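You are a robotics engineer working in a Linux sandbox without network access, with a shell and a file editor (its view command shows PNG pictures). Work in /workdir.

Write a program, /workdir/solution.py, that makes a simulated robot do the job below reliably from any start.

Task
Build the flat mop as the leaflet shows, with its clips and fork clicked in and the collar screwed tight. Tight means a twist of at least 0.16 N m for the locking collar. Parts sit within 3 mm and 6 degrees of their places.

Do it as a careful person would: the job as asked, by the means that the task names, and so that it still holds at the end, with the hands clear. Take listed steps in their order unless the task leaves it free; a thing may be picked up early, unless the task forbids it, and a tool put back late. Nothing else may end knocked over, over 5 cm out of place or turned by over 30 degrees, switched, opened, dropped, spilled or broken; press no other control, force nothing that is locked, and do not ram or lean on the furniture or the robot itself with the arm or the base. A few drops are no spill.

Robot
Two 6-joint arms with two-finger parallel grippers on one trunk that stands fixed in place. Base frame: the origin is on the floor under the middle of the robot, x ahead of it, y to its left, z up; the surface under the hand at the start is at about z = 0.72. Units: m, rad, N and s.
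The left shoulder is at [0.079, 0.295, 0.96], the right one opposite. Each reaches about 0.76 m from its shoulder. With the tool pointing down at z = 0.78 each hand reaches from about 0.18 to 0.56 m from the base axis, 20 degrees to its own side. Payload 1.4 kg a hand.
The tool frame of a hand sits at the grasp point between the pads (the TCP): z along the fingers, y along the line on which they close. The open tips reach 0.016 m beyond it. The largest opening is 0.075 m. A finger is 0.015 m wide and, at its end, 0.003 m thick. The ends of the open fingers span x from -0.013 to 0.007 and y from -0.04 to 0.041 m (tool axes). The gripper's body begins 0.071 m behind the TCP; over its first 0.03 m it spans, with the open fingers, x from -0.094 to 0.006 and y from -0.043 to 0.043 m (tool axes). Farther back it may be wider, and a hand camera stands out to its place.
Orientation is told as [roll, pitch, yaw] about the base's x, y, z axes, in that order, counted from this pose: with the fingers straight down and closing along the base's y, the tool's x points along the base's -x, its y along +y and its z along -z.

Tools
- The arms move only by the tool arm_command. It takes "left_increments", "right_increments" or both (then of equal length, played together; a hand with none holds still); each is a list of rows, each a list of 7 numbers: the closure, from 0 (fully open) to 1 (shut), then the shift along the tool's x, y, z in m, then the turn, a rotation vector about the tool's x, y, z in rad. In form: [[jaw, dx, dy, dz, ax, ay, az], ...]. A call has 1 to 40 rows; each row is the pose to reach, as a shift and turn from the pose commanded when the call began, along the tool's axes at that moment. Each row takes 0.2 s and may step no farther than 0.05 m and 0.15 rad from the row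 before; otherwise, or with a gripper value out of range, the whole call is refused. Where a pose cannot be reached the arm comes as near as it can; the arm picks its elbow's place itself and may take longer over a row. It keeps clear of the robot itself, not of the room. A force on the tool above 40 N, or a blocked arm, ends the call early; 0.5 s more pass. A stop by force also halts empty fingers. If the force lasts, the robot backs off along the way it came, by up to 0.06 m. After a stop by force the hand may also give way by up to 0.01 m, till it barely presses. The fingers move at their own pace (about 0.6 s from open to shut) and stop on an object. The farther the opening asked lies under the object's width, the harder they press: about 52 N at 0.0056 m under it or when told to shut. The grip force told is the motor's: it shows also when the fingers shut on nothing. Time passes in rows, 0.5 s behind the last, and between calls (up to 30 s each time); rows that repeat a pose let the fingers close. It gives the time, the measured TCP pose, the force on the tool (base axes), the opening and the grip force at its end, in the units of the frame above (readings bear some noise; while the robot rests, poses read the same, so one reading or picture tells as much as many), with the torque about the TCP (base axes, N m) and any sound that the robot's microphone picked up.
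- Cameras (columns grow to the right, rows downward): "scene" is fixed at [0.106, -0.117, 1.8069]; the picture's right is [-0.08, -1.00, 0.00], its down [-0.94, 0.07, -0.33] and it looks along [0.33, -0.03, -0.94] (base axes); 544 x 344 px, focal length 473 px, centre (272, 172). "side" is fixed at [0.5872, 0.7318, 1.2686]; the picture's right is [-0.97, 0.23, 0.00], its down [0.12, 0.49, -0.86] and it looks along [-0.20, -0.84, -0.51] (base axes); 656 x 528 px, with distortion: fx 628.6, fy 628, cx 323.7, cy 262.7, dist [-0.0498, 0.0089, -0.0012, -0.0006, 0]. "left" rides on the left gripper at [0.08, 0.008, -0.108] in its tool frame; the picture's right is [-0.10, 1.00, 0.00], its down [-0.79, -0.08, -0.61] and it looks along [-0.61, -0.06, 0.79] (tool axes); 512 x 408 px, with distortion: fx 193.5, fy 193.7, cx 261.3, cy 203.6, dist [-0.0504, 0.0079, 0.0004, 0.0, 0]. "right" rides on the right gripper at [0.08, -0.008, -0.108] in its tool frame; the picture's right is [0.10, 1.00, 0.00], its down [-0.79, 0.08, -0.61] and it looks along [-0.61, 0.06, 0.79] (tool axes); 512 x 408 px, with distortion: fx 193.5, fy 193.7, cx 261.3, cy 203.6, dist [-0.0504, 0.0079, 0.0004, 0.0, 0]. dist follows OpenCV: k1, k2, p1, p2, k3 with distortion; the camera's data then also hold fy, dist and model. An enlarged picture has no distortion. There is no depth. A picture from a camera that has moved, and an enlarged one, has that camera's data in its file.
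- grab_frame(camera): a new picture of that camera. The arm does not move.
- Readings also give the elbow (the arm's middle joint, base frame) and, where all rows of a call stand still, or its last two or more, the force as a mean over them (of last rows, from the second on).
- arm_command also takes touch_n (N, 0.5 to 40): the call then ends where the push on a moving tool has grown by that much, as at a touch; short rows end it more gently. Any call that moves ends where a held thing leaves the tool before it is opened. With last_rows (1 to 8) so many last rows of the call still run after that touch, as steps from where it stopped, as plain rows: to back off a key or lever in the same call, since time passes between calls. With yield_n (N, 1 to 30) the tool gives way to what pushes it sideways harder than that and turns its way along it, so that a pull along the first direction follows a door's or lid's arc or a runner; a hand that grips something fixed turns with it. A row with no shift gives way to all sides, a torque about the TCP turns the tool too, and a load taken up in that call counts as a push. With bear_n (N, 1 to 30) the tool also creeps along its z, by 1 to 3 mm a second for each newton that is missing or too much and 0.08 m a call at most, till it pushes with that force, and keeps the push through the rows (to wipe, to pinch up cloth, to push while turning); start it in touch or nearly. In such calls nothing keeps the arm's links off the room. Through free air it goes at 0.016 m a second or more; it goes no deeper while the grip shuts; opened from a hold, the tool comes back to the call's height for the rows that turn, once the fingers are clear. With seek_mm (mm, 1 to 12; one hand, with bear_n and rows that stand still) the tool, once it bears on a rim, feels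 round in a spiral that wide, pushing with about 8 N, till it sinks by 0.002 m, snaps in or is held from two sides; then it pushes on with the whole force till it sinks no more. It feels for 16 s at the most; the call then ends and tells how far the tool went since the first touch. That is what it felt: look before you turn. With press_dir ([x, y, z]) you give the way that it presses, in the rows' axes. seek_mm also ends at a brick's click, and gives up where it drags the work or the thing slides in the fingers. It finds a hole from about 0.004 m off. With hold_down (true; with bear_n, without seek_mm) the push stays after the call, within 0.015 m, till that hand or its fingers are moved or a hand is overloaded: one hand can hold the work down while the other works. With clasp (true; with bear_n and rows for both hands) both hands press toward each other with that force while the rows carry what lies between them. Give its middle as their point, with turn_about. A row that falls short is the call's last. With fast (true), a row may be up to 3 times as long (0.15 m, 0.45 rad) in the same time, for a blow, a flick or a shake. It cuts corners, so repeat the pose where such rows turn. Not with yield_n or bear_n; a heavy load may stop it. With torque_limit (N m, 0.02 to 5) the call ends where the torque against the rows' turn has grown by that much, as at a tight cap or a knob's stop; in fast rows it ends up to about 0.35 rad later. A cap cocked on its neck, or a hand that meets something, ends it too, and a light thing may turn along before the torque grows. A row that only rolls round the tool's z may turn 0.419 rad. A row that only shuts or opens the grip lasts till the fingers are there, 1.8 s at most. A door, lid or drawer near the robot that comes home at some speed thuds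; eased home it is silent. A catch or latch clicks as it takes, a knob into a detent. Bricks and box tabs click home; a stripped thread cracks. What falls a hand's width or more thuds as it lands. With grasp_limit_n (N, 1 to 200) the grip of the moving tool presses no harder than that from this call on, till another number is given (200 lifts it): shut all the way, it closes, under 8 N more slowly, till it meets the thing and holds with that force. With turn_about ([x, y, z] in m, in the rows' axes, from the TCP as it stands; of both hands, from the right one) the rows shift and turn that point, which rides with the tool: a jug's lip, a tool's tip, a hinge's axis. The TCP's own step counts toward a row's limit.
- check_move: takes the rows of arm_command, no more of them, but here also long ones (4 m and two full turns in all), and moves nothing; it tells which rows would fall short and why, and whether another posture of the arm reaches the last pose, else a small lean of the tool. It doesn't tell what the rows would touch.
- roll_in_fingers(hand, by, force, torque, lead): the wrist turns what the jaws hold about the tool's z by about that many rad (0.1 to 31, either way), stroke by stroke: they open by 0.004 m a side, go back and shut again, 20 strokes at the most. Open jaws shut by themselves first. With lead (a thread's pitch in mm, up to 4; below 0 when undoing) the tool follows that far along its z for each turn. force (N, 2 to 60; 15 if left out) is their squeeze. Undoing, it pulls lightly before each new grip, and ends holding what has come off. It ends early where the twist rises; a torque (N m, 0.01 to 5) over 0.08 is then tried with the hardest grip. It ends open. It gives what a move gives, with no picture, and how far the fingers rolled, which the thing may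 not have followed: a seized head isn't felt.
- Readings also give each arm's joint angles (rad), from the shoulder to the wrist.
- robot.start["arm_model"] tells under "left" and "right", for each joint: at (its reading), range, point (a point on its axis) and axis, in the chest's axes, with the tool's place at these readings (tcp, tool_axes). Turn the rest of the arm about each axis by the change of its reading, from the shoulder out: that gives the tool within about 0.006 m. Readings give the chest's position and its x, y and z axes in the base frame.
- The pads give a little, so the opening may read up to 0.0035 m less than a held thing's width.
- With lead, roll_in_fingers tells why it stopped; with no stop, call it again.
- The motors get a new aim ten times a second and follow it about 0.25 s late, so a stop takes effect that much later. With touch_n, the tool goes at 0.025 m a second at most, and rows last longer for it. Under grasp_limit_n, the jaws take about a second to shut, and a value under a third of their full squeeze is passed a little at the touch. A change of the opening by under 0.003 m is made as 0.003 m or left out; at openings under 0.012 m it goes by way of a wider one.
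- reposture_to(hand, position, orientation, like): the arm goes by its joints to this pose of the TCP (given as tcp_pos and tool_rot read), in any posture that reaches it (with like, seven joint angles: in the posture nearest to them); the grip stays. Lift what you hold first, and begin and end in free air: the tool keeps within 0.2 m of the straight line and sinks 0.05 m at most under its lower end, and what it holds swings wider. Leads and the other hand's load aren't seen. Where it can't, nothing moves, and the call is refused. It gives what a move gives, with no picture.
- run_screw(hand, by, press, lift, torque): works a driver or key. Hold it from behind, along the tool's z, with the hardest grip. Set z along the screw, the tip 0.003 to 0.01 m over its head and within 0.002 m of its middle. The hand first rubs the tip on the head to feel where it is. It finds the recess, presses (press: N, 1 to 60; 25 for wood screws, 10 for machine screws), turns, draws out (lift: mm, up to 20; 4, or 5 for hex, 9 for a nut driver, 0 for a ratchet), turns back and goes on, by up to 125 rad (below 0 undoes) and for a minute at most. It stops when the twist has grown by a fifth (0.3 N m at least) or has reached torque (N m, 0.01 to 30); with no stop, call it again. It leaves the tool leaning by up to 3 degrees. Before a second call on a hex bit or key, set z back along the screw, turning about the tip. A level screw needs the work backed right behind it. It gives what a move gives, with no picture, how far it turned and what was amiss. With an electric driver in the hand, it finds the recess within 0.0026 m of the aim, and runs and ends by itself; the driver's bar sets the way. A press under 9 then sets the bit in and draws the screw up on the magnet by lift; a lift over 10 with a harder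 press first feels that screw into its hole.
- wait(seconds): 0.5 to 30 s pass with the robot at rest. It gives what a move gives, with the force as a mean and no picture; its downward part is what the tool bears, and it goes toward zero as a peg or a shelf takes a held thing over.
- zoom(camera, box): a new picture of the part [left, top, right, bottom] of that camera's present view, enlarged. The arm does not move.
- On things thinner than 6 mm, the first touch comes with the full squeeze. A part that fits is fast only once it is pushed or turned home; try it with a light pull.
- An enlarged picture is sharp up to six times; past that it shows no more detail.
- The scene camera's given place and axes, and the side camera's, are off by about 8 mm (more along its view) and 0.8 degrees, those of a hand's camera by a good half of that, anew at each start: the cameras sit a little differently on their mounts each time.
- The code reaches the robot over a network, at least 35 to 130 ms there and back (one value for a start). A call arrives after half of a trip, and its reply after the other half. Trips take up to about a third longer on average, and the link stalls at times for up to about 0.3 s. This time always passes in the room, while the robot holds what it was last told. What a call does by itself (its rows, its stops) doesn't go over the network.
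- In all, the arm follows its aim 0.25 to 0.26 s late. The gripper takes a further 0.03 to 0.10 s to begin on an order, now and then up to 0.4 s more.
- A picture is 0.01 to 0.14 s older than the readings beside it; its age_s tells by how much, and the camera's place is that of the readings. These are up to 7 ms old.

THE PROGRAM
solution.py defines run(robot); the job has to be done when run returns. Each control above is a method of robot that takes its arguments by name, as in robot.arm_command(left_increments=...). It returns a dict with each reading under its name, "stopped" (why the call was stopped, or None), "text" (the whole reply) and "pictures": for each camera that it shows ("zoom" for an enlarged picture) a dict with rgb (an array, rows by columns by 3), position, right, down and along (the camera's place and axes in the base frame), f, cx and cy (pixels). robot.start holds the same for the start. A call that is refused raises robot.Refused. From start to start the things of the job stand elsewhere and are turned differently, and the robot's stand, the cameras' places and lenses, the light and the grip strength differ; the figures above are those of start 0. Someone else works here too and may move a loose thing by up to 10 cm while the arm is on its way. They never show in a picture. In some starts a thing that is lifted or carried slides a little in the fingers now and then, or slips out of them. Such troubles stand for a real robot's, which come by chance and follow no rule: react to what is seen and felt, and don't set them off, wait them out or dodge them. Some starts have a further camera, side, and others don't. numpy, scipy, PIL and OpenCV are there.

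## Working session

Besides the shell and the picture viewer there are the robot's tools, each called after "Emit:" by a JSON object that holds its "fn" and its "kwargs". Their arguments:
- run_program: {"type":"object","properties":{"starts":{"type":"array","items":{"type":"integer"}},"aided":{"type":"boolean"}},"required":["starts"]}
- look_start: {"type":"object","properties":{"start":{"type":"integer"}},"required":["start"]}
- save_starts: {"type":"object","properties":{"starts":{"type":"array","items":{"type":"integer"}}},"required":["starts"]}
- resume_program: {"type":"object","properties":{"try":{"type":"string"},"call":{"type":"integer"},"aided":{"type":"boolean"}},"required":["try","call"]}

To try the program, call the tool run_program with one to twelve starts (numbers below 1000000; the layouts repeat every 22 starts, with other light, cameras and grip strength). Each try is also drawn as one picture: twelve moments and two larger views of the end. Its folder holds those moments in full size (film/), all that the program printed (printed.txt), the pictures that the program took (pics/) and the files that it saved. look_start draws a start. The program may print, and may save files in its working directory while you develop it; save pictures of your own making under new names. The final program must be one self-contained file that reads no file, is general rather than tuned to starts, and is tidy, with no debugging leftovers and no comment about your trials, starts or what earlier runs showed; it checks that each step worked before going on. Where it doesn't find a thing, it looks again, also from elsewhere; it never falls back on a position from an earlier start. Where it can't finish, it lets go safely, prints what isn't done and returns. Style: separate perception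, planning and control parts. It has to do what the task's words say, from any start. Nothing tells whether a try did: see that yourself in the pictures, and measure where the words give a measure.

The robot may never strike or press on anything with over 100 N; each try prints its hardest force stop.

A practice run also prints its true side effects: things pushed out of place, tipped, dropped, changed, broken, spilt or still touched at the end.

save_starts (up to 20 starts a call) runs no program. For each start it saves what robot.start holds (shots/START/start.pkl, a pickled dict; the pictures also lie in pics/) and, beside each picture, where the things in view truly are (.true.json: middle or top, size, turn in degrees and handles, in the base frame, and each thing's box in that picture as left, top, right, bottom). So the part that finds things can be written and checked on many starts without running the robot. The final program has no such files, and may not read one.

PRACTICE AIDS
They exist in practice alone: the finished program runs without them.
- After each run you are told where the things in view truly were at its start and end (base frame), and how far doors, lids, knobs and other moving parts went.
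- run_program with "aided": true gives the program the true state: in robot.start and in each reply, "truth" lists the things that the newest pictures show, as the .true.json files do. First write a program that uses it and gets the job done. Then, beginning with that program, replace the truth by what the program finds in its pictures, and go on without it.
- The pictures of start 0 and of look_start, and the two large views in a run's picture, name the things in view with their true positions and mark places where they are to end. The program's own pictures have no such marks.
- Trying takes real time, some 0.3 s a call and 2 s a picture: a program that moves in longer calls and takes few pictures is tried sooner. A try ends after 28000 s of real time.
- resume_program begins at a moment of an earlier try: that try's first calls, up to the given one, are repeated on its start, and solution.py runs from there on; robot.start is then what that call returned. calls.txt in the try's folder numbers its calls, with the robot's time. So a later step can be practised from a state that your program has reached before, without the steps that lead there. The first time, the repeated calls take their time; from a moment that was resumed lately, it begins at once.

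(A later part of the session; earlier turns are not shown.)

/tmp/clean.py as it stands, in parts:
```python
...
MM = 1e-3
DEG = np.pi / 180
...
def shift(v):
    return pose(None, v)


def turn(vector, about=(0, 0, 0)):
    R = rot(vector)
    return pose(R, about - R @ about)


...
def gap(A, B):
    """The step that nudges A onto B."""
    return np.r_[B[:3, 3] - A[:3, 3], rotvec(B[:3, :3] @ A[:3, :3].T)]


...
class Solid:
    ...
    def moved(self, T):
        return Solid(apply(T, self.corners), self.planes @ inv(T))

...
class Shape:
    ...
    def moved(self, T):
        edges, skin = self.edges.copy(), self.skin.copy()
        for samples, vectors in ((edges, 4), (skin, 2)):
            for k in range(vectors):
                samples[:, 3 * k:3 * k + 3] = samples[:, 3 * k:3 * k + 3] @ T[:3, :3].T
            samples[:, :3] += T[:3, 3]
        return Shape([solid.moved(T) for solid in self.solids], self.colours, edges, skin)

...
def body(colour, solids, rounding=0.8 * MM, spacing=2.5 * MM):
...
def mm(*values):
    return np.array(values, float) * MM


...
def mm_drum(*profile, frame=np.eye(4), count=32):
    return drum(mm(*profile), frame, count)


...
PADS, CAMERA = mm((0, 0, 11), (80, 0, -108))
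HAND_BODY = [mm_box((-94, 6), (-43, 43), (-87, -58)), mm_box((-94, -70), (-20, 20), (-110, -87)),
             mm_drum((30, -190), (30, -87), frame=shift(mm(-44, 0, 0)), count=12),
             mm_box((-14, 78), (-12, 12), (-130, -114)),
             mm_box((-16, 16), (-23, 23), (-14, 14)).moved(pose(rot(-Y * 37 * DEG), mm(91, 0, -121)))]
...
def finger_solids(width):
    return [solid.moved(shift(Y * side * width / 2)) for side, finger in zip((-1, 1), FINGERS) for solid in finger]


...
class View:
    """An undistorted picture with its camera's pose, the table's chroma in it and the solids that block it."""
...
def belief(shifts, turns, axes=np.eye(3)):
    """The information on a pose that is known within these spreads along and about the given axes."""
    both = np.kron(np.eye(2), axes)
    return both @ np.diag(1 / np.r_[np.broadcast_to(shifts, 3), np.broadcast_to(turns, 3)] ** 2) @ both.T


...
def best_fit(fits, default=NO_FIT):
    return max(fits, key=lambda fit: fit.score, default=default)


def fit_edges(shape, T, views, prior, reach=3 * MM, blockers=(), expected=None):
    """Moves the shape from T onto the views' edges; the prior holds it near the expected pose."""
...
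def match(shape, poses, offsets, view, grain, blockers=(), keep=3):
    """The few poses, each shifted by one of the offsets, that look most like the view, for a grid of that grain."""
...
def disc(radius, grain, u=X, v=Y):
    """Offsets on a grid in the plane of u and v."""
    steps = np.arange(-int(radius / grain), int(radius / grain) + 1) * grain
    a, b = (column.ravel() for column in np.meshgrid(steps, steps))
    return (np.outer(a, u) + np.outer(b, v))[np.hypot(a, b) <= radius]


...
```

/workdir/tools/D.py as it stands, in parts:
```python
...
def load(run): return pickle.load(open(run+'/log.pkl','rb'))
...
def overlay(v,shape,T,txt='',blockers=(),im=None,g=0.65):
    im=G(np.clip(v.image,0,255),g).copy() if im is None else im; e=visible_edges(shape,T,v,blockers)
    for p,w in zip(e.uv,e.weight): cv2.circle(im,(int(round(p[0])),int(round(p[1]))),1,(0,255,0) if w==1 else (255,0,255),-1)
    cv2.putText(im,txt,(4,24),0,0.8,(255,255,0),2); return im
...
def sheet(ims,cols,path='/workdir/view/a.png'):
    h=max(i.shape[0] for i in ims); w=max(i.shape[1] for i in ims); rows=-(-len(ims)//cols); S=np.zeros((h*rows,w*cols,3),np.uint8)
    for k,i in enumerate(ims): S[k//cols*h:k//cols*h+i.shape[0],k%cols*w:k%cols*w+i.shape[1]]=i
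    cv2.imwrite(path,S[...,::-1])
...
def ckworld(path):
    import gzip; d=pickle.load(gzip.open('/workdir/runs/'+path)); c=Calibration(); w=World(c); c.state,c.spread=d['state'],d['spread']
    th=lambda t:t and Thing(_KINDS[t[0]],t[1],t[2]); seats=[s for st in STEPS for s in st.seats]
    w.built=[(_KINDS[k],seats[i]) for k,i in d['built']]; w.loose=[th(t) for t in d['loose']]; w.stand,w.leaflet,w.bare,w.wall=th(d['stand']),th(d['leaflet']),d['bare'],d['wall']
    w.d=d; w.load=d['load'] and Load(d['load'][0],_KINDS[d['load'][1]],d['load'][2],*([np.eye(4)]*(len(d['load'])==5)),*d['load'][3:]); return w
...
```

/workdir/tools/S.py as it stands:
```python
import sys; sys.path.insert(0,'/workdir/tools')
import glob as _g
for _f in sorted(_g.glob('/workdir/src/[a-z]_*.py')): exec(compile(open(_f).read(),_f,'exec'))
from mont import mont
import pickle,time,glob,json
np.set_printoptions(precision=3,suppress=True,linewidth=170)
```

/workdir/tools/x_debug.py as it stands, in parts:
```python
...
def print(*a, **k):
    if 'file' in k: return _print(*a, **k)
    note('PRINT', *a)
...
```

View /workdir/view/a.png

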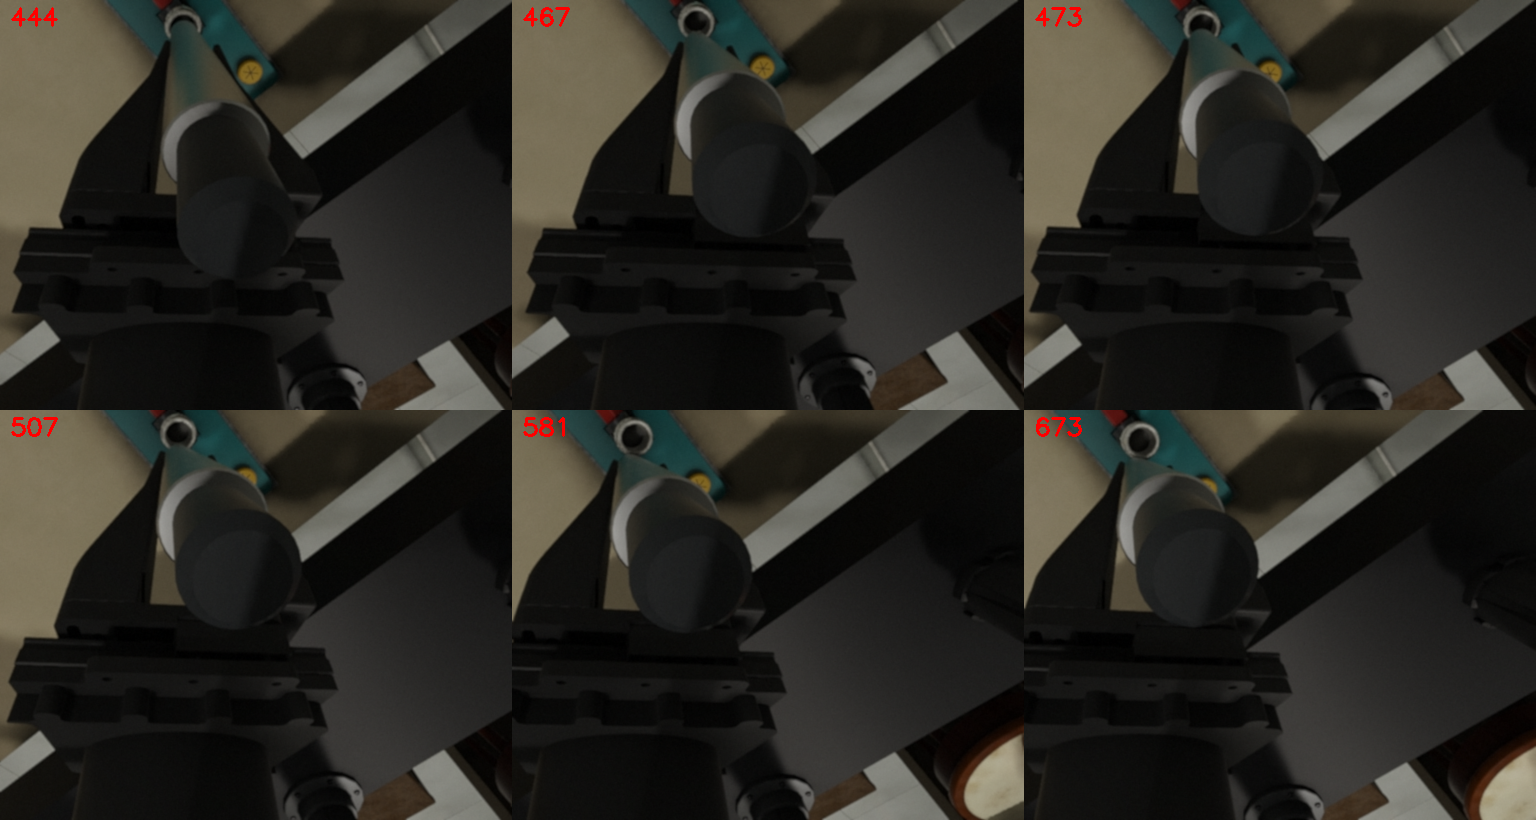

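```bash
cd /workdir && cat > /tmp/t6.py <<'EOF'
from D import *
import S
w=ckworld('068_start21/ck_377.pkl'); d=w.d; load=w.load
def mk(n):
    f=f'/workdir/runs/067_start21/pics/{n}_zoom'; j=json.load(open(f+'.json')); rgb=cv2.imread(f+'.png')[...,::-1].copy()
    v=View(rgb,d['mounts']['right'],j['f'],(j['cx']-.5,j['cy']-.5),d['chromas']['right'],finger_solids(0.0208)+HAND_BODY[:1]); v.rgb=rgb; return v,j
pads,held=shift(PADS),shift(-PADS)@load.gripped
print(load.gripped.round(3))
knob=body(CLOTH,[mm_drum((8, 190), (8, 210), (6.2, 212))], 0.3 * MM,1.5*MM)
shape=(body(METAL, [mm_drum((11, 0), (11, 190))], 0.3 * MM, 4 * MM)+knob).moved(held)
prior=belief(mm(3,0.5,3),np.array([0.7,2,0.7])*DEG)
ims=[]
for n in (428,444,467,473,507,581,673):
    v,j=mk(n); row=[]; fits=[]
    for a in range(-16,7,2):
        st=match(shape,[pads@turn(Y*a*DEG)],disc(0.014,2*MM,X,Z),v,2*MM)
        f=best_fit(fit_edges(shape,T,[v],prior,3*MM) for T in st); g=gap(pads,f.pose); fits.append(f)
        row.append('%d:%.2f/n%d(%.0f %.0f %.1f)'%(a,f.score,f.count,g[0]*1e3,g[2]*1e3,g[4]/DEG))
    print(n,' '.join(row))
    ims.append(overlay(v,shape,best_fit(fits).pose,str(n),g=0.5)[:,60:400])
sheet(ims,4)
EOF
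tools/py /tmp/t6.py; ls runs/068_start21 | head -30; ls runs/068_start21/rec* | head; cat tools/mk.sh; cat src/f_planning.py | sed -n 1,151p
```

```text
[[-0.924  0.     0.382 -0.037]
 [ 0.     1.     0.     0.   ]
 [-0.382  0.    -0.924  0.103]
 [ 0.     0.     0.     1.   ]]
428 -16:0.26/n47(2 -10 -15.4) -14:0.23/n71(-9 8 -13.9) -12:0.23/n71(-5 10 -11.1) -10:0.45/n114(-11 -4 -8.8) -8:0.45/n124(-12 -3 -7.1) -6:0.60/n133(-10 1 -3.9) -4:0.81/n141(-4 4 -0.1) -2:0.81/n141(-4 4 -0.1) 0:0.81/n141(-3 4 -0.1) 2:0.80/n142(-2 4 0.8) 4:0.77/n142(-2 4 0.9) 6:0.70/n146(1 7 3.9)
444 -16:0.42/n52(4 -10 -15.6) -14:0.32/n49(-0 -4 -14.1) -12:0.33/n90(-5 -13 -12.0) -10:0.43/n107(-13 -6 -10.1) -8:0.43/n127(-9 -3 -6.2) -6:0.45/n119(-6 -3 -6.4) -4:0.85/n138(-3 4 -0.0) -2:0.85/n138(-3 4 -0.0) 0:0.82/n142(-1 5 1.3) 2:0.79/n140(-1 5 1.2) 4:0.74/n141(3 6 3.3) 6:0.73/n143(3 6 3.4)
467 -16:0.33/n50(6 -8 -14.7) -14:0.27/n50(1 -12 -14.7) -12:0.39/n89(-3 -10 -10.8) -10:0.67/n112(-8 2 -6.4) -8:0.82/n119(-4 4 -3.9) -6:0.82/n119(-4 4 -3.9) -4:0.82/n119(-4 4 -3.9) -2:0.82/n119(-4 4 -3.9) 0:0.65/n131(2 8 0.9) 2:0.61/n136(3 9 2.3) 4:0.57/n133(5 10 3.6) 6:0.52/n132(7 7 4.3)
473 -16:0.35/n54(4 -12 -16.2) -14:0.27/n72(-9 -11 -14.6) -12:0.42/n92(-10 -9 -12.7) -10:0.63/n112(-9 1 -7.0) -8:0.80/n116(-4 4 -4.1) -6:0.80/n116(-4 4 -4.1) -4:0.79/n116(-4 4 -4.1) -2:0.72/n128(-0 8 -0.4) 0:0.72/n128(-0 8 -0.4) 2:0.61/n137(3 9 1.9) 4:0.66/n137(3 10 2.2) 6:0.54/n128(11 8 5.9)
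507 -16:0.29/n51(3 -12 -16.3) -14:0.32/n79(-12 -5 -13.9) -12:0.50/n90(-7 -10 -12.3) -10:0.65/n105(-9 1 -8.5) -8:0.83/n107(-4 4 -5.3) -6:0.83/n107(-4 4 -5.3) -4:0.83/n107(-4 4 -5.2) -2:0.63/n118(4 7 -0.6) 0:0.59/n125(3 9 -0.2) 2:0.62/n131(5 11 1.9) 4:0.45/n128(7 7 2.4) 6:0.40/n129(14 1 6.5)
581 -16:0.42/n53(6 -9 -14.7) -14:0.41/n80(-13 -6 -14.0) -12:0.47/n93(-4 -8 -10.7) -10:0.65/n106(-8 1 -8.2) -8:0.76/n106(-5 3 -5.9) -6:0.79/n107(-3 4 -5.2) -4:0.76/n109(-2 5 -4.3) -2:0.76/n109(-2 5 -4.2) 0:0.63/n128(2 9 0.1) 2:0.61/n129(5 10 1.4) 4:0.58/n132(7 12 3.2) 6:0.36/n143(4 11 5.2)
673 -16:0.30/n59(1 -10 -16.6) -14:0.47/n82(-12 -6 -13.3) -12:0.54/n96(-8 -1 -9.4) -10:0.78/n106(-6 2 -7.4) -8:0.83/n106(-4 4 -5.9) -6:0.83/n107(-3 4 -5.4) -4:0.81/n107(-3 4 -5.3) -2:0.54/n114(4 7 -1.4) 0:0.57/n115(7 8 0.2) 2:0.57/n126(7 11 2.2) 4:0.50/n132(8 7 2.6) 6:0.37/n132(15 1 7.0)
calls.txt
ck_055.pkl
ck_066.pkl
ck_086.pkl
ck_100.pkl
ck_123.pkl
ck_136.pkl
ck_172.pkl
ck_183.pkl
ck_205.pkl
ck_241.pkl
ck_260.pkl
ck_275.pkl
ck_290.pkl
ck_322.pkl
ck_364.pkl
ck_377.pkl
film
film.png
fit_004_plate.jpg
fit_007_fingertips.jpg
fit_008_plate.jpg
fit_012_fingertips.jpg
fit_013_plate.jpg
fit_024_plate.jpg
fit_026_plate.jpg
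fit_029_plate.jpg
fit_031_plate.jpg
fit_035_plate.jpg
fit_038_plate.jpg
020_tiles.pkl
054_tiles.pkl
059_thing.pkl
066_load.pkl
069_load.pkl
077_load.pkl
086_seated.pkl
092_thing.pkl
100_load.pkl
104_load.pkl
#!/bin/bash
# tools/mk.sh [checkpoint]  -> debug build
cd /workdir
cat > tools/x_full.py <<F
@guarded
def run(robot):
    w = restore(robot, '/workdir/runs/$1') if robot.start['time'] > 1 else Builder(robot)
    ${2:-w.build()}
    verdict(w)
F
python tools/build.py tools/x_debug.py tools/x_full.py
cd /tmp && python -c "
import sys; sys.path.insert(0,'/workdir'); import solution"
# =============================================================================
# Planning: room to move
# =============================================================================

BODY_MARGIN = 3 * MM
LINK_BALLS = ([(1, Z * z, 0.05) for z in np.linspace(0, UPPER_ARM, 6)]
              + [(2, rot(-Y * FOREARM_BEND)[:, 2] * z + X * -0.02, 0.05) for z in np.linspace(0, FOREARM, 8)]
              + [(3, mm(0, 0, 20), 0.045), (3, mm(-60, 0, 74), 0.045), (3, mm(-60, 0, 30), 0.04)])
HAND_BALLS = [(6, mm(*point), radius * MM) for *point, radius in (
    (-44, 0, -165, 45), (-44, 0, -115, 50), (-70, 0, -70, 62), (-15, 0, -70, 62), (-20, 0, -20, 55),
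    (20, 0, -122, 25), (55, 0, -122, 25), (91, 0, -121, 30))]
FURNITURE = [box((-0.15, -0.44, 0), (0.165, 0.44, 0.875)), box((-0.07, -0.05, 0), (0.03, 0.05, 2)),
             box((-1, -2, 0), (2, 2, TABLE_Z))]
JOINT_ROOM, SPARE_REACH, ACROSS = 0.05, 0.006, np.cos(58 * DEG)


def balls(frames, layout):
    """The centres (..., n, 3) and radii of balls that ride on an arm's links."""
    link, offset, radius = (np.array(column) for column in zip(*layout))
    frames = frames[..., link, :, :]
    return (frames[..., :3, :3] @ offset[..., None])[..., 0] + frames[..., :3, 3], radius


class Space:
    """The room that one arm has among solids and beside the other arm."""

    def __init__(self, hand, calibration, solids, other_joints):
        self.hand, self.calibration, self.solids = hand, calibration, FURNITURE + list(solids)
        self.other = balls(links(other_hand(hand), other_joints), LINK_BALLS + HAND_BALLS)

    def strain(self, poses):
        """For tool poses (..., 4, 4): 0 with room in all joints, more near a limit, infinite out of reach."""
        q, spare = self.calibration.posture(self.hand, poses)
        room = np.delete(np.minimum(q - JOINT_LOW, JOINT_HIGH - q), 2, axis=-1).min(axis=-1)
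        stretch = ramp(spare, 0.05, SPARE_REACH) ** 2 + 10 * ramp(spare, 0.026, SPARE_REACH) ** 2
        strain = ramp(room, 0.3, JOINT_ROOM) ** 2 + stretch
        return np.where((room > JOINT_ROOM) & (spare > SPARE_REACH), strain, np.inf)

    def clearance(self, q, width, load=None, enough=0.03):
        """For joint angles (m, 6): how far arm, hand and load (points in the tool frame) stay from everything."""
        frames = links(self.hand, np.atleast_2d(q))
        local = hand_cloud(width) if load is None else np.vstack([hand_cloud(width), load])
        centres, radii = balls(frames, LINK_BALLS[2:])
        tools = frames[:, 6]
        points = np.concatenate([centres, local @ tools[:, :3, :3].transpose(0, 2, 1) + tools[:, None, :3, 3]], 1)
        radii = np.r_[radii, np.full(len(BODY_CLOUD), BODY_MARGIN), np.zeros(len(local) - len(BODY_CLOUD))]
        low, high = (points - radii[:, None]).min(axis=1) - enough, (points + radii[:, None]).max(axis=1) + enough
        least = np.full(len(points), enough)
        for solid in self.solids:
            near = ((solid.low < high) & (solid.high > low)).all(axis=1)
            if near.any():
                least[near] = np.minimum(least[near], (solid.distance(points[near]) - radii).min(axis=1))
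        outer = np.r_[:len(LINK_BALLS) - 2, len(LINK_BALLS) - 2:len(radii):7]
        apart = cdist(points[:, outer].reshape(-1, 3), self.other[0]).reshape(len(points), len(outer), -1)
        return np.minimum(least, (apart - radii[outer, None] - self.other[1]).min(axis=(1, 2)) - 0.015)

    def clearance_at(self, poses, width, load=None):
        """The clearance at tool poses (..., 4, 4)."""
        q = inverse(self.hand, poses)[0]
        return self.clearance(q.reshape(-1, 6), width, load).reshape(q.shape[:-1])

    def admits(self, tool, width):
        """Whether the hand can be at a pose, if only just."""
        return self.calibration.posture(self.hand, tool)[1] > 0 and self.clearance_at(tool, width) > -3 * MM

    def route(self, start, goal, width, load, margin):
        """Joint angles to pass through from start to goal, or None: the shortest free way in a lazy roadmap."""
        ends = np.array([start, goal])
        tools = forward(self.hand, ends)
        allowed = np.minimum(self.clearance(ends, width, load), margin) - 2 * MM
        nodes = [start, goal]
        for T in tools:
            inward = unit((ARM_BASE[self.hand] - T[:3, 3]) * (1, 1, 0))
            for step in (0.04 * Z, 0.09 * Z, 0.16 * Z + 0.04 * inward, 0.1 * Z + 0.1 * inward, -0.07 * T[:3, 2],
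                         -0.14 * T[:3, 2]):
                q, spare = inverse(self.hand, shift(step) @ T)
                nodes += [q] if spare > 0 else []
        chance = np.random.default_rng(0)
        nodes += list(start + (goal - start) * chance.random((60, 1))
                      + chance.normal((0, -0.35, 0, 0, 0, 0), (0.35, 0.3, 0.3, 0.3, 0.2, 0.3), (60, 6)))
        nodes = np.clip(nodes, JOINT_LOW + 0.05, JOINT_HIGH - 0.05)
        nodes[:, 2] = np.maximum(nodes[:, 2], FOREARM_BEND + 0.35)
        nodes[:2] = ends

        def free(q):
            places = forward(self.hand, q)[:, None, :3, 3]
            needed = (allowed + 0.15 * np.linalg.norm(places - tools[:, :3, 3], axis=-1)).min(axis=1)
            return self.clearance(q, width, load) > np.minimum(needed, margin)

        nodes = nodes[np.r_[True, True, free(nodes[2:])]]
        length = joint_distance(nodes[:, None], nodes)
        cost, checked = length + 0.05, set()
        for _ in range(300):
            before = dijkstra(cost, indices=0, return_predecessors=True)[1]
            if before[1] < 0:
                break
            path = [1]
            while path[0] != 0:
                path.insert(0, before[path[0]])
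            for a, b in zip(path, path[1:]):
                if (a, b) not in checked:
                    checked.add((a, b))
                    if not free(np.linspace(nodes[a], nodes[b], int(length[a, b] / 0.015) + 3)[1:-1]).all():
                        cost[a, b] = cost[b, a] = np.inf
                        break
            else:
                return nodes[path]
        return None


def joint_distance(a, b):
    """About how far the hand's parts travel between two postures."""
    return np.linalg.norm((a - b) * (0.5, 0.5, 0.45, 0.25, 0.18, 0.12), axis=-1)


def other_hand(hand):
    return HANDS[hand == "left"]


def parked(hand, inward=-0.35):
    """Joint angles with the arm folded back, its camera looking down, and turned that far toward the middle."""
    return np.array([-inward if hand == "left" else inward, -0.75, 2.2, 1.05, 0, 0])


def viewpoints(space, target, distances, width, across=0 * Z, count=400):
    """Free joint angles at which the hand's camera sees a target past the fingers and the trunk, the nearest first.

    The line of sight may be asked to run across a direction.
    """
    chance, sight, found = np.random.default_rng(1), unit((-0.35, 0, 0.94)), []
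    for distance in distances:
        yaws = heading(target - ARM_BASE[space.hand]) + chance.uniform(-1.4, 1.4, count)
        R = spins(Z, yaws) @ spins(-Y, chance.uniform(-0.5, 0.9, count)) @ TOOL_DOWN
        poses = transforms(R, target - R @ (CAMERA + distance * sight))
        poses = poses[(space.strain(poses) < 0.7) & (np.abs(R @ sight @ across) < ACROSS)][:40]
        poses = poses[[not hidden(FURNITURE[:1], apply(T, CAMERA), target + ring(0.05, 0, 6), 0).any() for T in poses]]
        if len(poses):
            found += list(inverse(space.hand, poses[space.clearance_at(poses, width) >= 0.03])[0])
        if len(found) >= 25:
            break
    return found


def beside(space, tool, load, point):
    """A pose near the tool's from which its camera sees the most around a point past the load and the fingers."""
    poses = np.array([shift(offset) @ tool for offset in np.vstack([ring(r, 0.006, 12) for r in (0.035, 0.05)])])
    solids = finger_solids(load.width) + [load.kind.hull.moved(load.pose)]
    spots = np.vstack([point + ring(0.012, z, 8) for z in (0, -0.022)])
    unseen = np.array([hidden(solids, CAMERA, apply(inv(T), spots), 2 * MM).mean() for T in poses])
    cost = 3 * unseen + 0.3 * space.strain(poses) + 10 * np.linalg.norm((poses - tool)[:, :3, 3], axis=1)
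    return poses[np.where(space.clearance_at(poses, load.width, load.cloud) > 5 * MM, cost, np.inf).argmin()]
```

View /workdir/view/a.png

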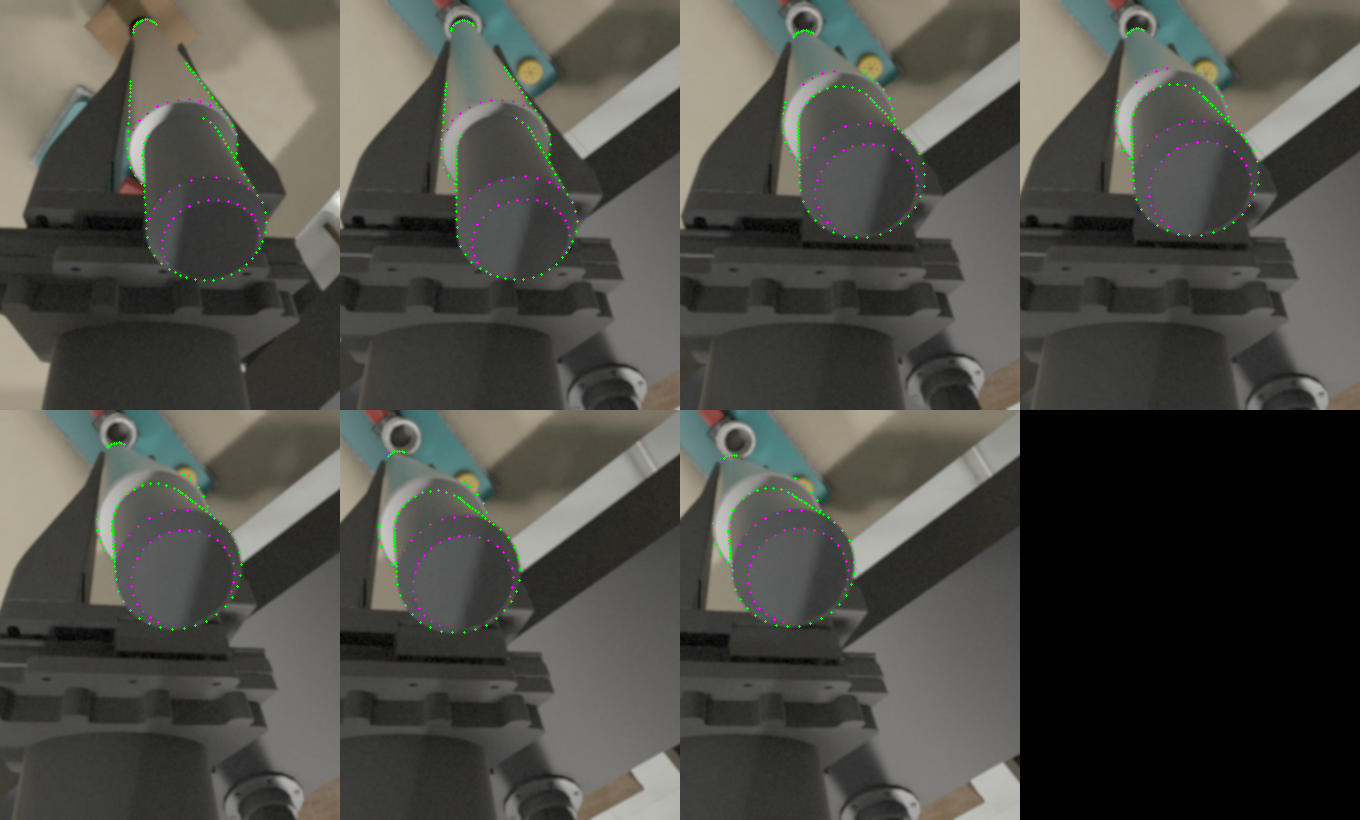

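```bash
cd /workdir && cat src/g_transfer.py; grep -n "load" tools/x_debug.py | head -30
```

```text
# =============================================================================
# Planning: how a part gets to its seat
# =============================================================================

HOVER, STAND_OFF = mm(4, 60)
REGRASP_COST = 2.5
BLIND_SIGHTS = {CLIP: (70 * DEG, 78 * DEG), PIN: (58 * DEG, 72 * DEG)}
END_ON_SIGHT = 55 * DEG, 80 * DEG
HAND_OUTLINE = hand_cloud(0.03)[ConvexHull(hand_cloud(0.03)).vertices]


@dataclass(eq=False)
class Station:
    """A pose in which a part lies or may be put, the shift that frees it from there, and what a visit costs extra."""
    pose: np.ndarray
    out: np.ndarray
    seat: np.ndarray = None
    final: bool = False
    cost: float = 0.0


@dataclass
class Visit:
    """A hand at a station, with the part's pose there and the grasp on it."""
    hand: str
    station: Station
    pose: np.ndarray
    grasp: Grasp

    @property
    def tool(self):
        return self.pose @ self.grasp.tool


def seat_stations(world, step):
    return [Station(world.plate @ seat, -(step.depth + HOVER) * (world.plate @ seat)[:3, :3] @ step.way, seat, True)
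            for seat in world.free_seats(step)]


def free_spots(world, radius, most, without=None):
    """Bare places on the table with that much room around them, spread out, the roomiest first."""
    room = cv2.distanceTransform(world.bare.astype(np.uint8), cv2.DIST_L2, 3)[::5, ::5].ravel() * CELL
    places = GRID[::5, ::5].reshape(-1, 2)
    keep = (room > radius) & (np.abs(places[:, 0] - 0.45) < 0.19) & (np.abs(places[:, 1]) < 0.5)
    places = np.c_[places[keep], np.full(keep.sum(), TABLE_Z + 0.01)]
    apart = np.min([solid.distance(places) for solid in world.obstacles(without)], axis=0)
    spots = []
    for k in np.argsort(-np.minimum(apart, 0.07) + 0.1 * np.abs(places[:, 0] - 0.42) + 0.03 * np.abs(places[:, 1])):
        if apart[k] > radius + 0.012 and all(np.linalg.norm(places[k] - spot) > 0.07 for spot in spots):
            spots.append(places[k])
    return spots[:most]


def relay_stations(world, kind, without=None, fallen=False):
    """Where a part can be put down to be taken anew; one that has fallen may have to be laid on its side."""
    spots = free_spots(world, 0.012 + min(kind.radius / 2, 0.025), 14, without)
    places = list(itertools.product(spots, kind.rests[:2 if kind is FORK else 1]))
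    if fallen:
        places += itertools.product(spots[:5], kind.rests[2:])
    poses = [shift((*spot[:2], 0)) @ turn(Z * yaw) @ rest for spot, rest in places
             for yaw in np.arange(0, max(kind.period if rest[2, 2] > 0.99 else 6.28, 0.1), 30 * DEG)]
    if kind is TUBE:
        solids = world.obstacles(without) + FURNITURE[:1]
        poses = [T for T in poses if all(solid.distance(apply(T, kind.cloud)).min() > 0.02 for solid in solids)]
    if kind is COLLAR:
        poses.append(world.stand.pose @ shift(STAND_HEIGHT * Z))
    return [Station(T, 0.02 * Z, cost=5.0 * (kind is TUBE)) for T in poses]


class Transfer:
    """Finds the cheapest chain of grasps over stations to a seat. Collisions are checked only where it matters."""

    def __init__(self, kind, stations, spaces, grasps):
        self.stations, self.spaces, self.grasps = stations, spaces, grasps
        self.parts = np.array([station.pose for station in stations])[:, None] @ kind.twins
        self.holds = np.array([grasp.tool for grasp in grasps])
        self.final = np.array([station.final for station in stations])
        self.outs = np.array([station.out for station in stations])
        self.cost = np.full((len(spaces), *self.parts.shape[:2], len(grasps)), np.inf)
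        self.checked = np.zeros(self.cost.shape, bool)
        heights = (np.einsum("vi,gij->vgj", part[:, 2], self.holds) for part in self.parts)
        index = np.nonzero([(z[..., 2] < 0.2) & ((z[..., :3] @ HAND_OUTLINE.T).min(-1) + z[..., 3] > TABLE_Z)
                            for z in heights])
        tools = self.parts[index[:2]] @ self.holds[index[2]]
        tilt, sight = np.arccos(np.clip(-tools[:, 2, 2], -1, 1)), np.arccos(-tools[:, 2, :3] @ unit(PADS - CAMERA))
        awkward = (tilt**2 + 0.6 * ramp(sight, 50 * DEG, 90 * DEG)) * (1 + self.final[index[0]])
        if kind in BLIND_SIGHTS:
            awkward += 4 * self.final[index[0]] * ramp(sight, *BLIND_SIGHTS[kind])
        if kind in (SOCKET, TUBE):
            awkward += 4 * (self.parts[index[0], 0, 2, 2] < 0.7) * ramp(sight, *END_ON_SIGHT)
        awkward += np.array([grasp.cost for grasp in grasps])[index[2]] / 2
        awkward += np.array([station.cost for station in stations])[index[0]]
        for cost, space in zip(self.cost, spaces):
            cost[index] = awkward + space.strain(self.ways(tools, self.outs[index[0]])).max(axis=1) * 0.6

    @staticmethod
    def ways(tools, outs):
        """For tool poses at stations (n, 4, 4): these, and the ends of the ways with the part and without it."""
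        poses = np.repeat(tools[:, None], 3, axis=1)
        poses[:, 1, :3, 3] += outs
        poses[:, 2, :3, 3] -= STAND_OFF * tools[:, :3, 2]
        return poses

    def check(self, h, s, g, rank):
        """Adds the collisions to the costs of a hand's most promising visits at a station, among grasps like g."""
        width, space = self.grasps[g].width, self.spaces[h]
        unlike = np.array([grasp.width != width for grasp in self.grasps])
        rank = np.where(self.checked[h, s] | unlike, np.inf, self.cost[h, s] + rank)
        rank[:, g] -= 0.3
        order = np.argsort(rank, axis=None)[:8]
        v, g = np.unravel_index(order[np.isfinite(rank.ravel()[order])], rank.shape)
        there, shut, opened = self.ways(self.parts[s, v] @ self.holds[g], self.outs[s]).swapaxes(0, 1)
        clear = np.minimum(space.clearance_at(np.linspace(there, shut, 3), width),
                           space.clearance_at(np.linspace(there, opened, 3), width + FINGER_GAP)).min(axis=0)
        self.cost[h, s, v, g] += np.where(clear > 0.5 * MM, ramp(clear, 5 * MM, 0), np.inf)
        self.checked[h, s, v, g] = True

    def cheapest_chain(self, starts, held):
        """The visits (hand, station, grasp, what each grasp costs at its other end) by the present costs; or None."""
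        visits = self.cost.min(axis=2)
        value = np.where(self.final, 0, np.inf)
        for _ in range(4):
            carried = (visits + value[:, None]).min(axis=1)
            value = np.where(self.final, 0, REGRASP_COST + (visits + carried[:, None]).min(axis=(0, 2)))
        carried = (visits + value[:, None]).min(axis=1)
        chain, s, grip = [], value[:starts].argmin(), held
        if not np.isfinite(carried[held] if held else value[s]):
            return None
        while not chain or not self.final[s]:
            if grip is None:
                grip = np.unravel_index((visits[:, s] + carried).argmin(), carried.shape)
                chain.append((grip[0], s, grip[1], carried[grip[0]]))
            (h, g), grip = grip, None
            taken = visits[h, s] if chain else np.where(np.arange(len(self.grasps)) == g, 0, np.inf)
            s = (visits[h, :, g] + value).argmin()
            chain.append((h, s, g, taken))
        return chain

    def twin(self, h, s, g):
        """The index of the part's best turn for a hand, a station and a grasp."""
        return self.cost[h, s, :, g].argmin()

    def solve(self, starts=1, held=None):
        """The visits from taking the part at one of the first stations, or from holding it as (hand, grasp)."""
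        for _ in range(400):
            chain = self.cheapest_chain(starts, held)
            if chain is None:
                break
            unchecked = [(h, s, g, rank) for h, s, g, rank in chain if not self.checked[h, s, self.twin(h, s, g), g]]
            if not unchecked:
                return [Visit(self.spaces[h].hand, self.stations[s], self.parts[s, self.twin(h, s, g)], self.grasps[g])
                        for h, s, g, _ in chain]
            for entry in unchecked:
                self.check(*entry)
        raise Trouble("no way to the seat was found")


def spaces_for(world, without=None):
    return [Space(hand, world.calibration, world.obstacles(without), parked(other_hand(hand))) for hand in HANDS]


def goals(world, step, kind, T, without=None):
    """The stations for a part that has the pose T. Without a step, any place where it stands as usual will do."""
    relays = relay_stations(world, kind, without, fallen=T[2, 2] < (-0.3 if kind is FORK else 0.7))
    if step:
        return seat_stations(world, step) + relays
    return [replace(station, final=abs(station.pose[2, 2] - kind.rests[0][2, 2]) < 0.1) for station in relays]


def plan_pick(world, step, thing):
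    """The visit that takes a loose part on its way to a step's seat, or aside.

    Where there is no other way, the fingers come crooked to a part with flat sides, which turns as they close.
    """
    kind, starts = thing.kind, [Station(thing.pose, thing.out)]
    if kind in (FORK, PIN) and thing.hull.low[2] < TABLE_Z + 4 * MM:
        pivot = apply(thing.pose @ kind.grasps[0].tool, PADS)
        starts += [Station(turn(Z * a * DEG, pivot) @ thing.pose, thing.out, cost=2 + abs(a) / 10)
                   for a in (-33, -22, -11, 11, 22, 33)]
    stations = starts + goals(world, step, kind, thing.pose, thing if step else None)
    return Transfer(kind, stations, spaces_for(world, thing), kind.grasps).solve(len(starts))[0]


def plan_place(world, step, load):
    """The visit that puts a held part into a step's seat, or down on the way there, or aside.

    If there is no such way, the part is set down leaning, as little as will do.
    """
    for goal, lean in [(step, 0)] + [(None, a * DEG) for a in (0, 8, -8, 16, -16, 30, -30, 50, -50)]:
        grasps = [Grasp(inv(turn(Y * lean, PADS) @ load.pose), load.width)] + load.kind.grasps
        with suppress(Trouble):
            transfer = Transfer(load.kind, goals(world, goal, load.kind, load.lay), spaces_for(world), grasps)
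            visit = transfer.solve(held=(HANDS.index(load.hand), 0))[0]
            T = visit.tool @ load.pose
            rise = np.subtract(*(apply(A, load.kind.hull.corners)[:, 2].min() for A in (visit.pose, T)))
            return Visit(load.hand, visit.station, shift(rise * Z) @ T, load.grasp)
    raise Trouble(f"there is no place for the {load.kind.name}")


def plan_clearing(world, step, thing):
    """The loose neighbour that keeps the hands from a part."""
    others = [other for other in world.loose if other is not thing and other.kind is not TUBE]
    for other in sorted(others, key=lambda other: np.linalg.norm(other.middle - thing.middle))[:3]:
        cleared = copy(world)
        cleared.loose = [kept for kept in world.loose if kept is not other]
        with suppress(Trouble):
            plan_pick(cleared, step, thing)
            return other
    raise Trouble(f"no hand can take the {thing.kind.name}")


def plan_press(world, step, seat):
    """The visit in which fingertips push a part into its seat with the least give in the arm."""
    part, choices = world.plate @ seat, []
    way = part[:3, :3] @ step.way
    for space in spaces_for(world):
        for T in part @ step.kind.twins:
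            tools = T @ np.array([press.tool for press in step.presses])
            strains = space.strain(tools) + space.strain(shift(-0.03 * way) @ tools)
            for press, tool, strain in zip(step.presses, tools, strains):
                if strain < np.inf:
                    lead = give(space.hand, inverse(space.hand, tool)[0], apply(tool, FINGER_REACH * Z), -20 * Z)
                    choices.append((10 * np.abs(lead).max() + 0.3 * strain, space, Visit(space.hand, None, T, press)))
    for _, space, visit in sorted(choices, key=lambda choice: choice[0]):
        poses = np.array([shift(-back * way) @ visit.tool for back in mm(7, 30)])
        if space.clearance_at(poses, visit.grasp.width).min() > 4 * MM:
            return visit
    raise Trouble(f"no hand can push on the {step.kind.name}")


def plan_orbit(world, collar):
    """The hand and its poses, in the collar's frame, for the longest clockwise stroke round the tube."""
    yaws, best = np.arange(360, 0, -6) * DEG, (0, None, None)
    for space in spaces_for(world):
        for tilt in np.r_[-80:-40:5, 45:81:5] * DEG:
            R = spins(Z, yaws) @ rot(-Y * tilt) @ TOOL_DOWN
            local = transforms(R, COLLAR_GRIP * Z - R @ PADS)
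            strain = space.strain(collar @ local)
            free = strain < 0.8
            if free.sum() > best[0]:
                poses = collar @ local[free]
                clear = np.minimum(space.clearance_at(poses, COLLAR_WIDTH + FINGER_GAP),
                                   space.clearance_at(poses @ shift(-0.04 * Z), COLLAR_WIDTH + FINGER_GAP))
                free[free] = clear > 6 * MM
                smooth = np.abs(np.diff(inverse(space.hand, collar @ local)[0], axis=0, append=0)).max(axis=1) < 0.3
                smooth[-1] = True
                for start in np.flatnonzero(free):
                    count = np.argmin(np.r_[np.roll(free & np.roll(smooth, 1), -start)[:25], False])
                    if count > best[0]:
                        best = count, space.hand, np.roll(local, -start, axis=0)[:count]
    if best[0] < 4:
        raise Trouble("no hand can turn the collar")
    return best[1:]
58:                if name == 'sight_load':
59:                    _record('load', view=a[0], tool=a[1], kind=a[2].kind.name, pose=a[2].pose, gripped=a[2].gripped, width=a[2].width, blockers=a[3], result=res and res.pose, truth=_truth(a[2].kind, apply(a[1] @ a[2].pose, a[2].kind.middle)))
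70:                if name == 'sight_load': extra = gap(a[1] @ shift(PADS), f.pose); extra = str(np.r_[extra[:3] @ a[1][:3, :3] * 1000, extra[3:] @ a[1][:3, :3] / DEG]) + ' ' + _truth(a[2].kind, apply(f.pose @ shift(-PADS) @ a[2].gripped, a[2].kind.middle))
73:_wrap('sight_thing'); _wrap('sight_tube'); _wrap('fit_plate'); _wrap('sight_load'); _wrap('find_plate'); _wrap('fit_fingertips')
96:             load=w.load and (w.load.hand, _KINDS.index(w.load.kind), w.load.width, w.load.lay, w.load.pose, w.load.gripped), last=w.last and (STEPS.index(w.last.step), 0, 0, 0, w.link.latched, w.last.secured), latched=w.link.latched)
99:    import gzip; d = pickle.load(gzip.open(path)); robot.start['pictures'] = d['lenses']; w = globals().get('Builder', Fitter)(robot); wd = w.world; _N[0] = d['n']
105:    l = d['load']
106:    if l: w.load = Load(l[0], _KINDS[l[1]], l[2], *([np.eye(4)] * (len(l) == 5)), *l[3:])
155:    if kind is PIN: seat = min(st.seats, key=lambda T: np.linalg.norm((w.world.plate @ T)[:3, 3] - w.arms[w.load.hand].tool[:3, 3]))
156:    w.load = None; w.world.built.append((kind, seat)); w.last = Fitting(st, seat)
```

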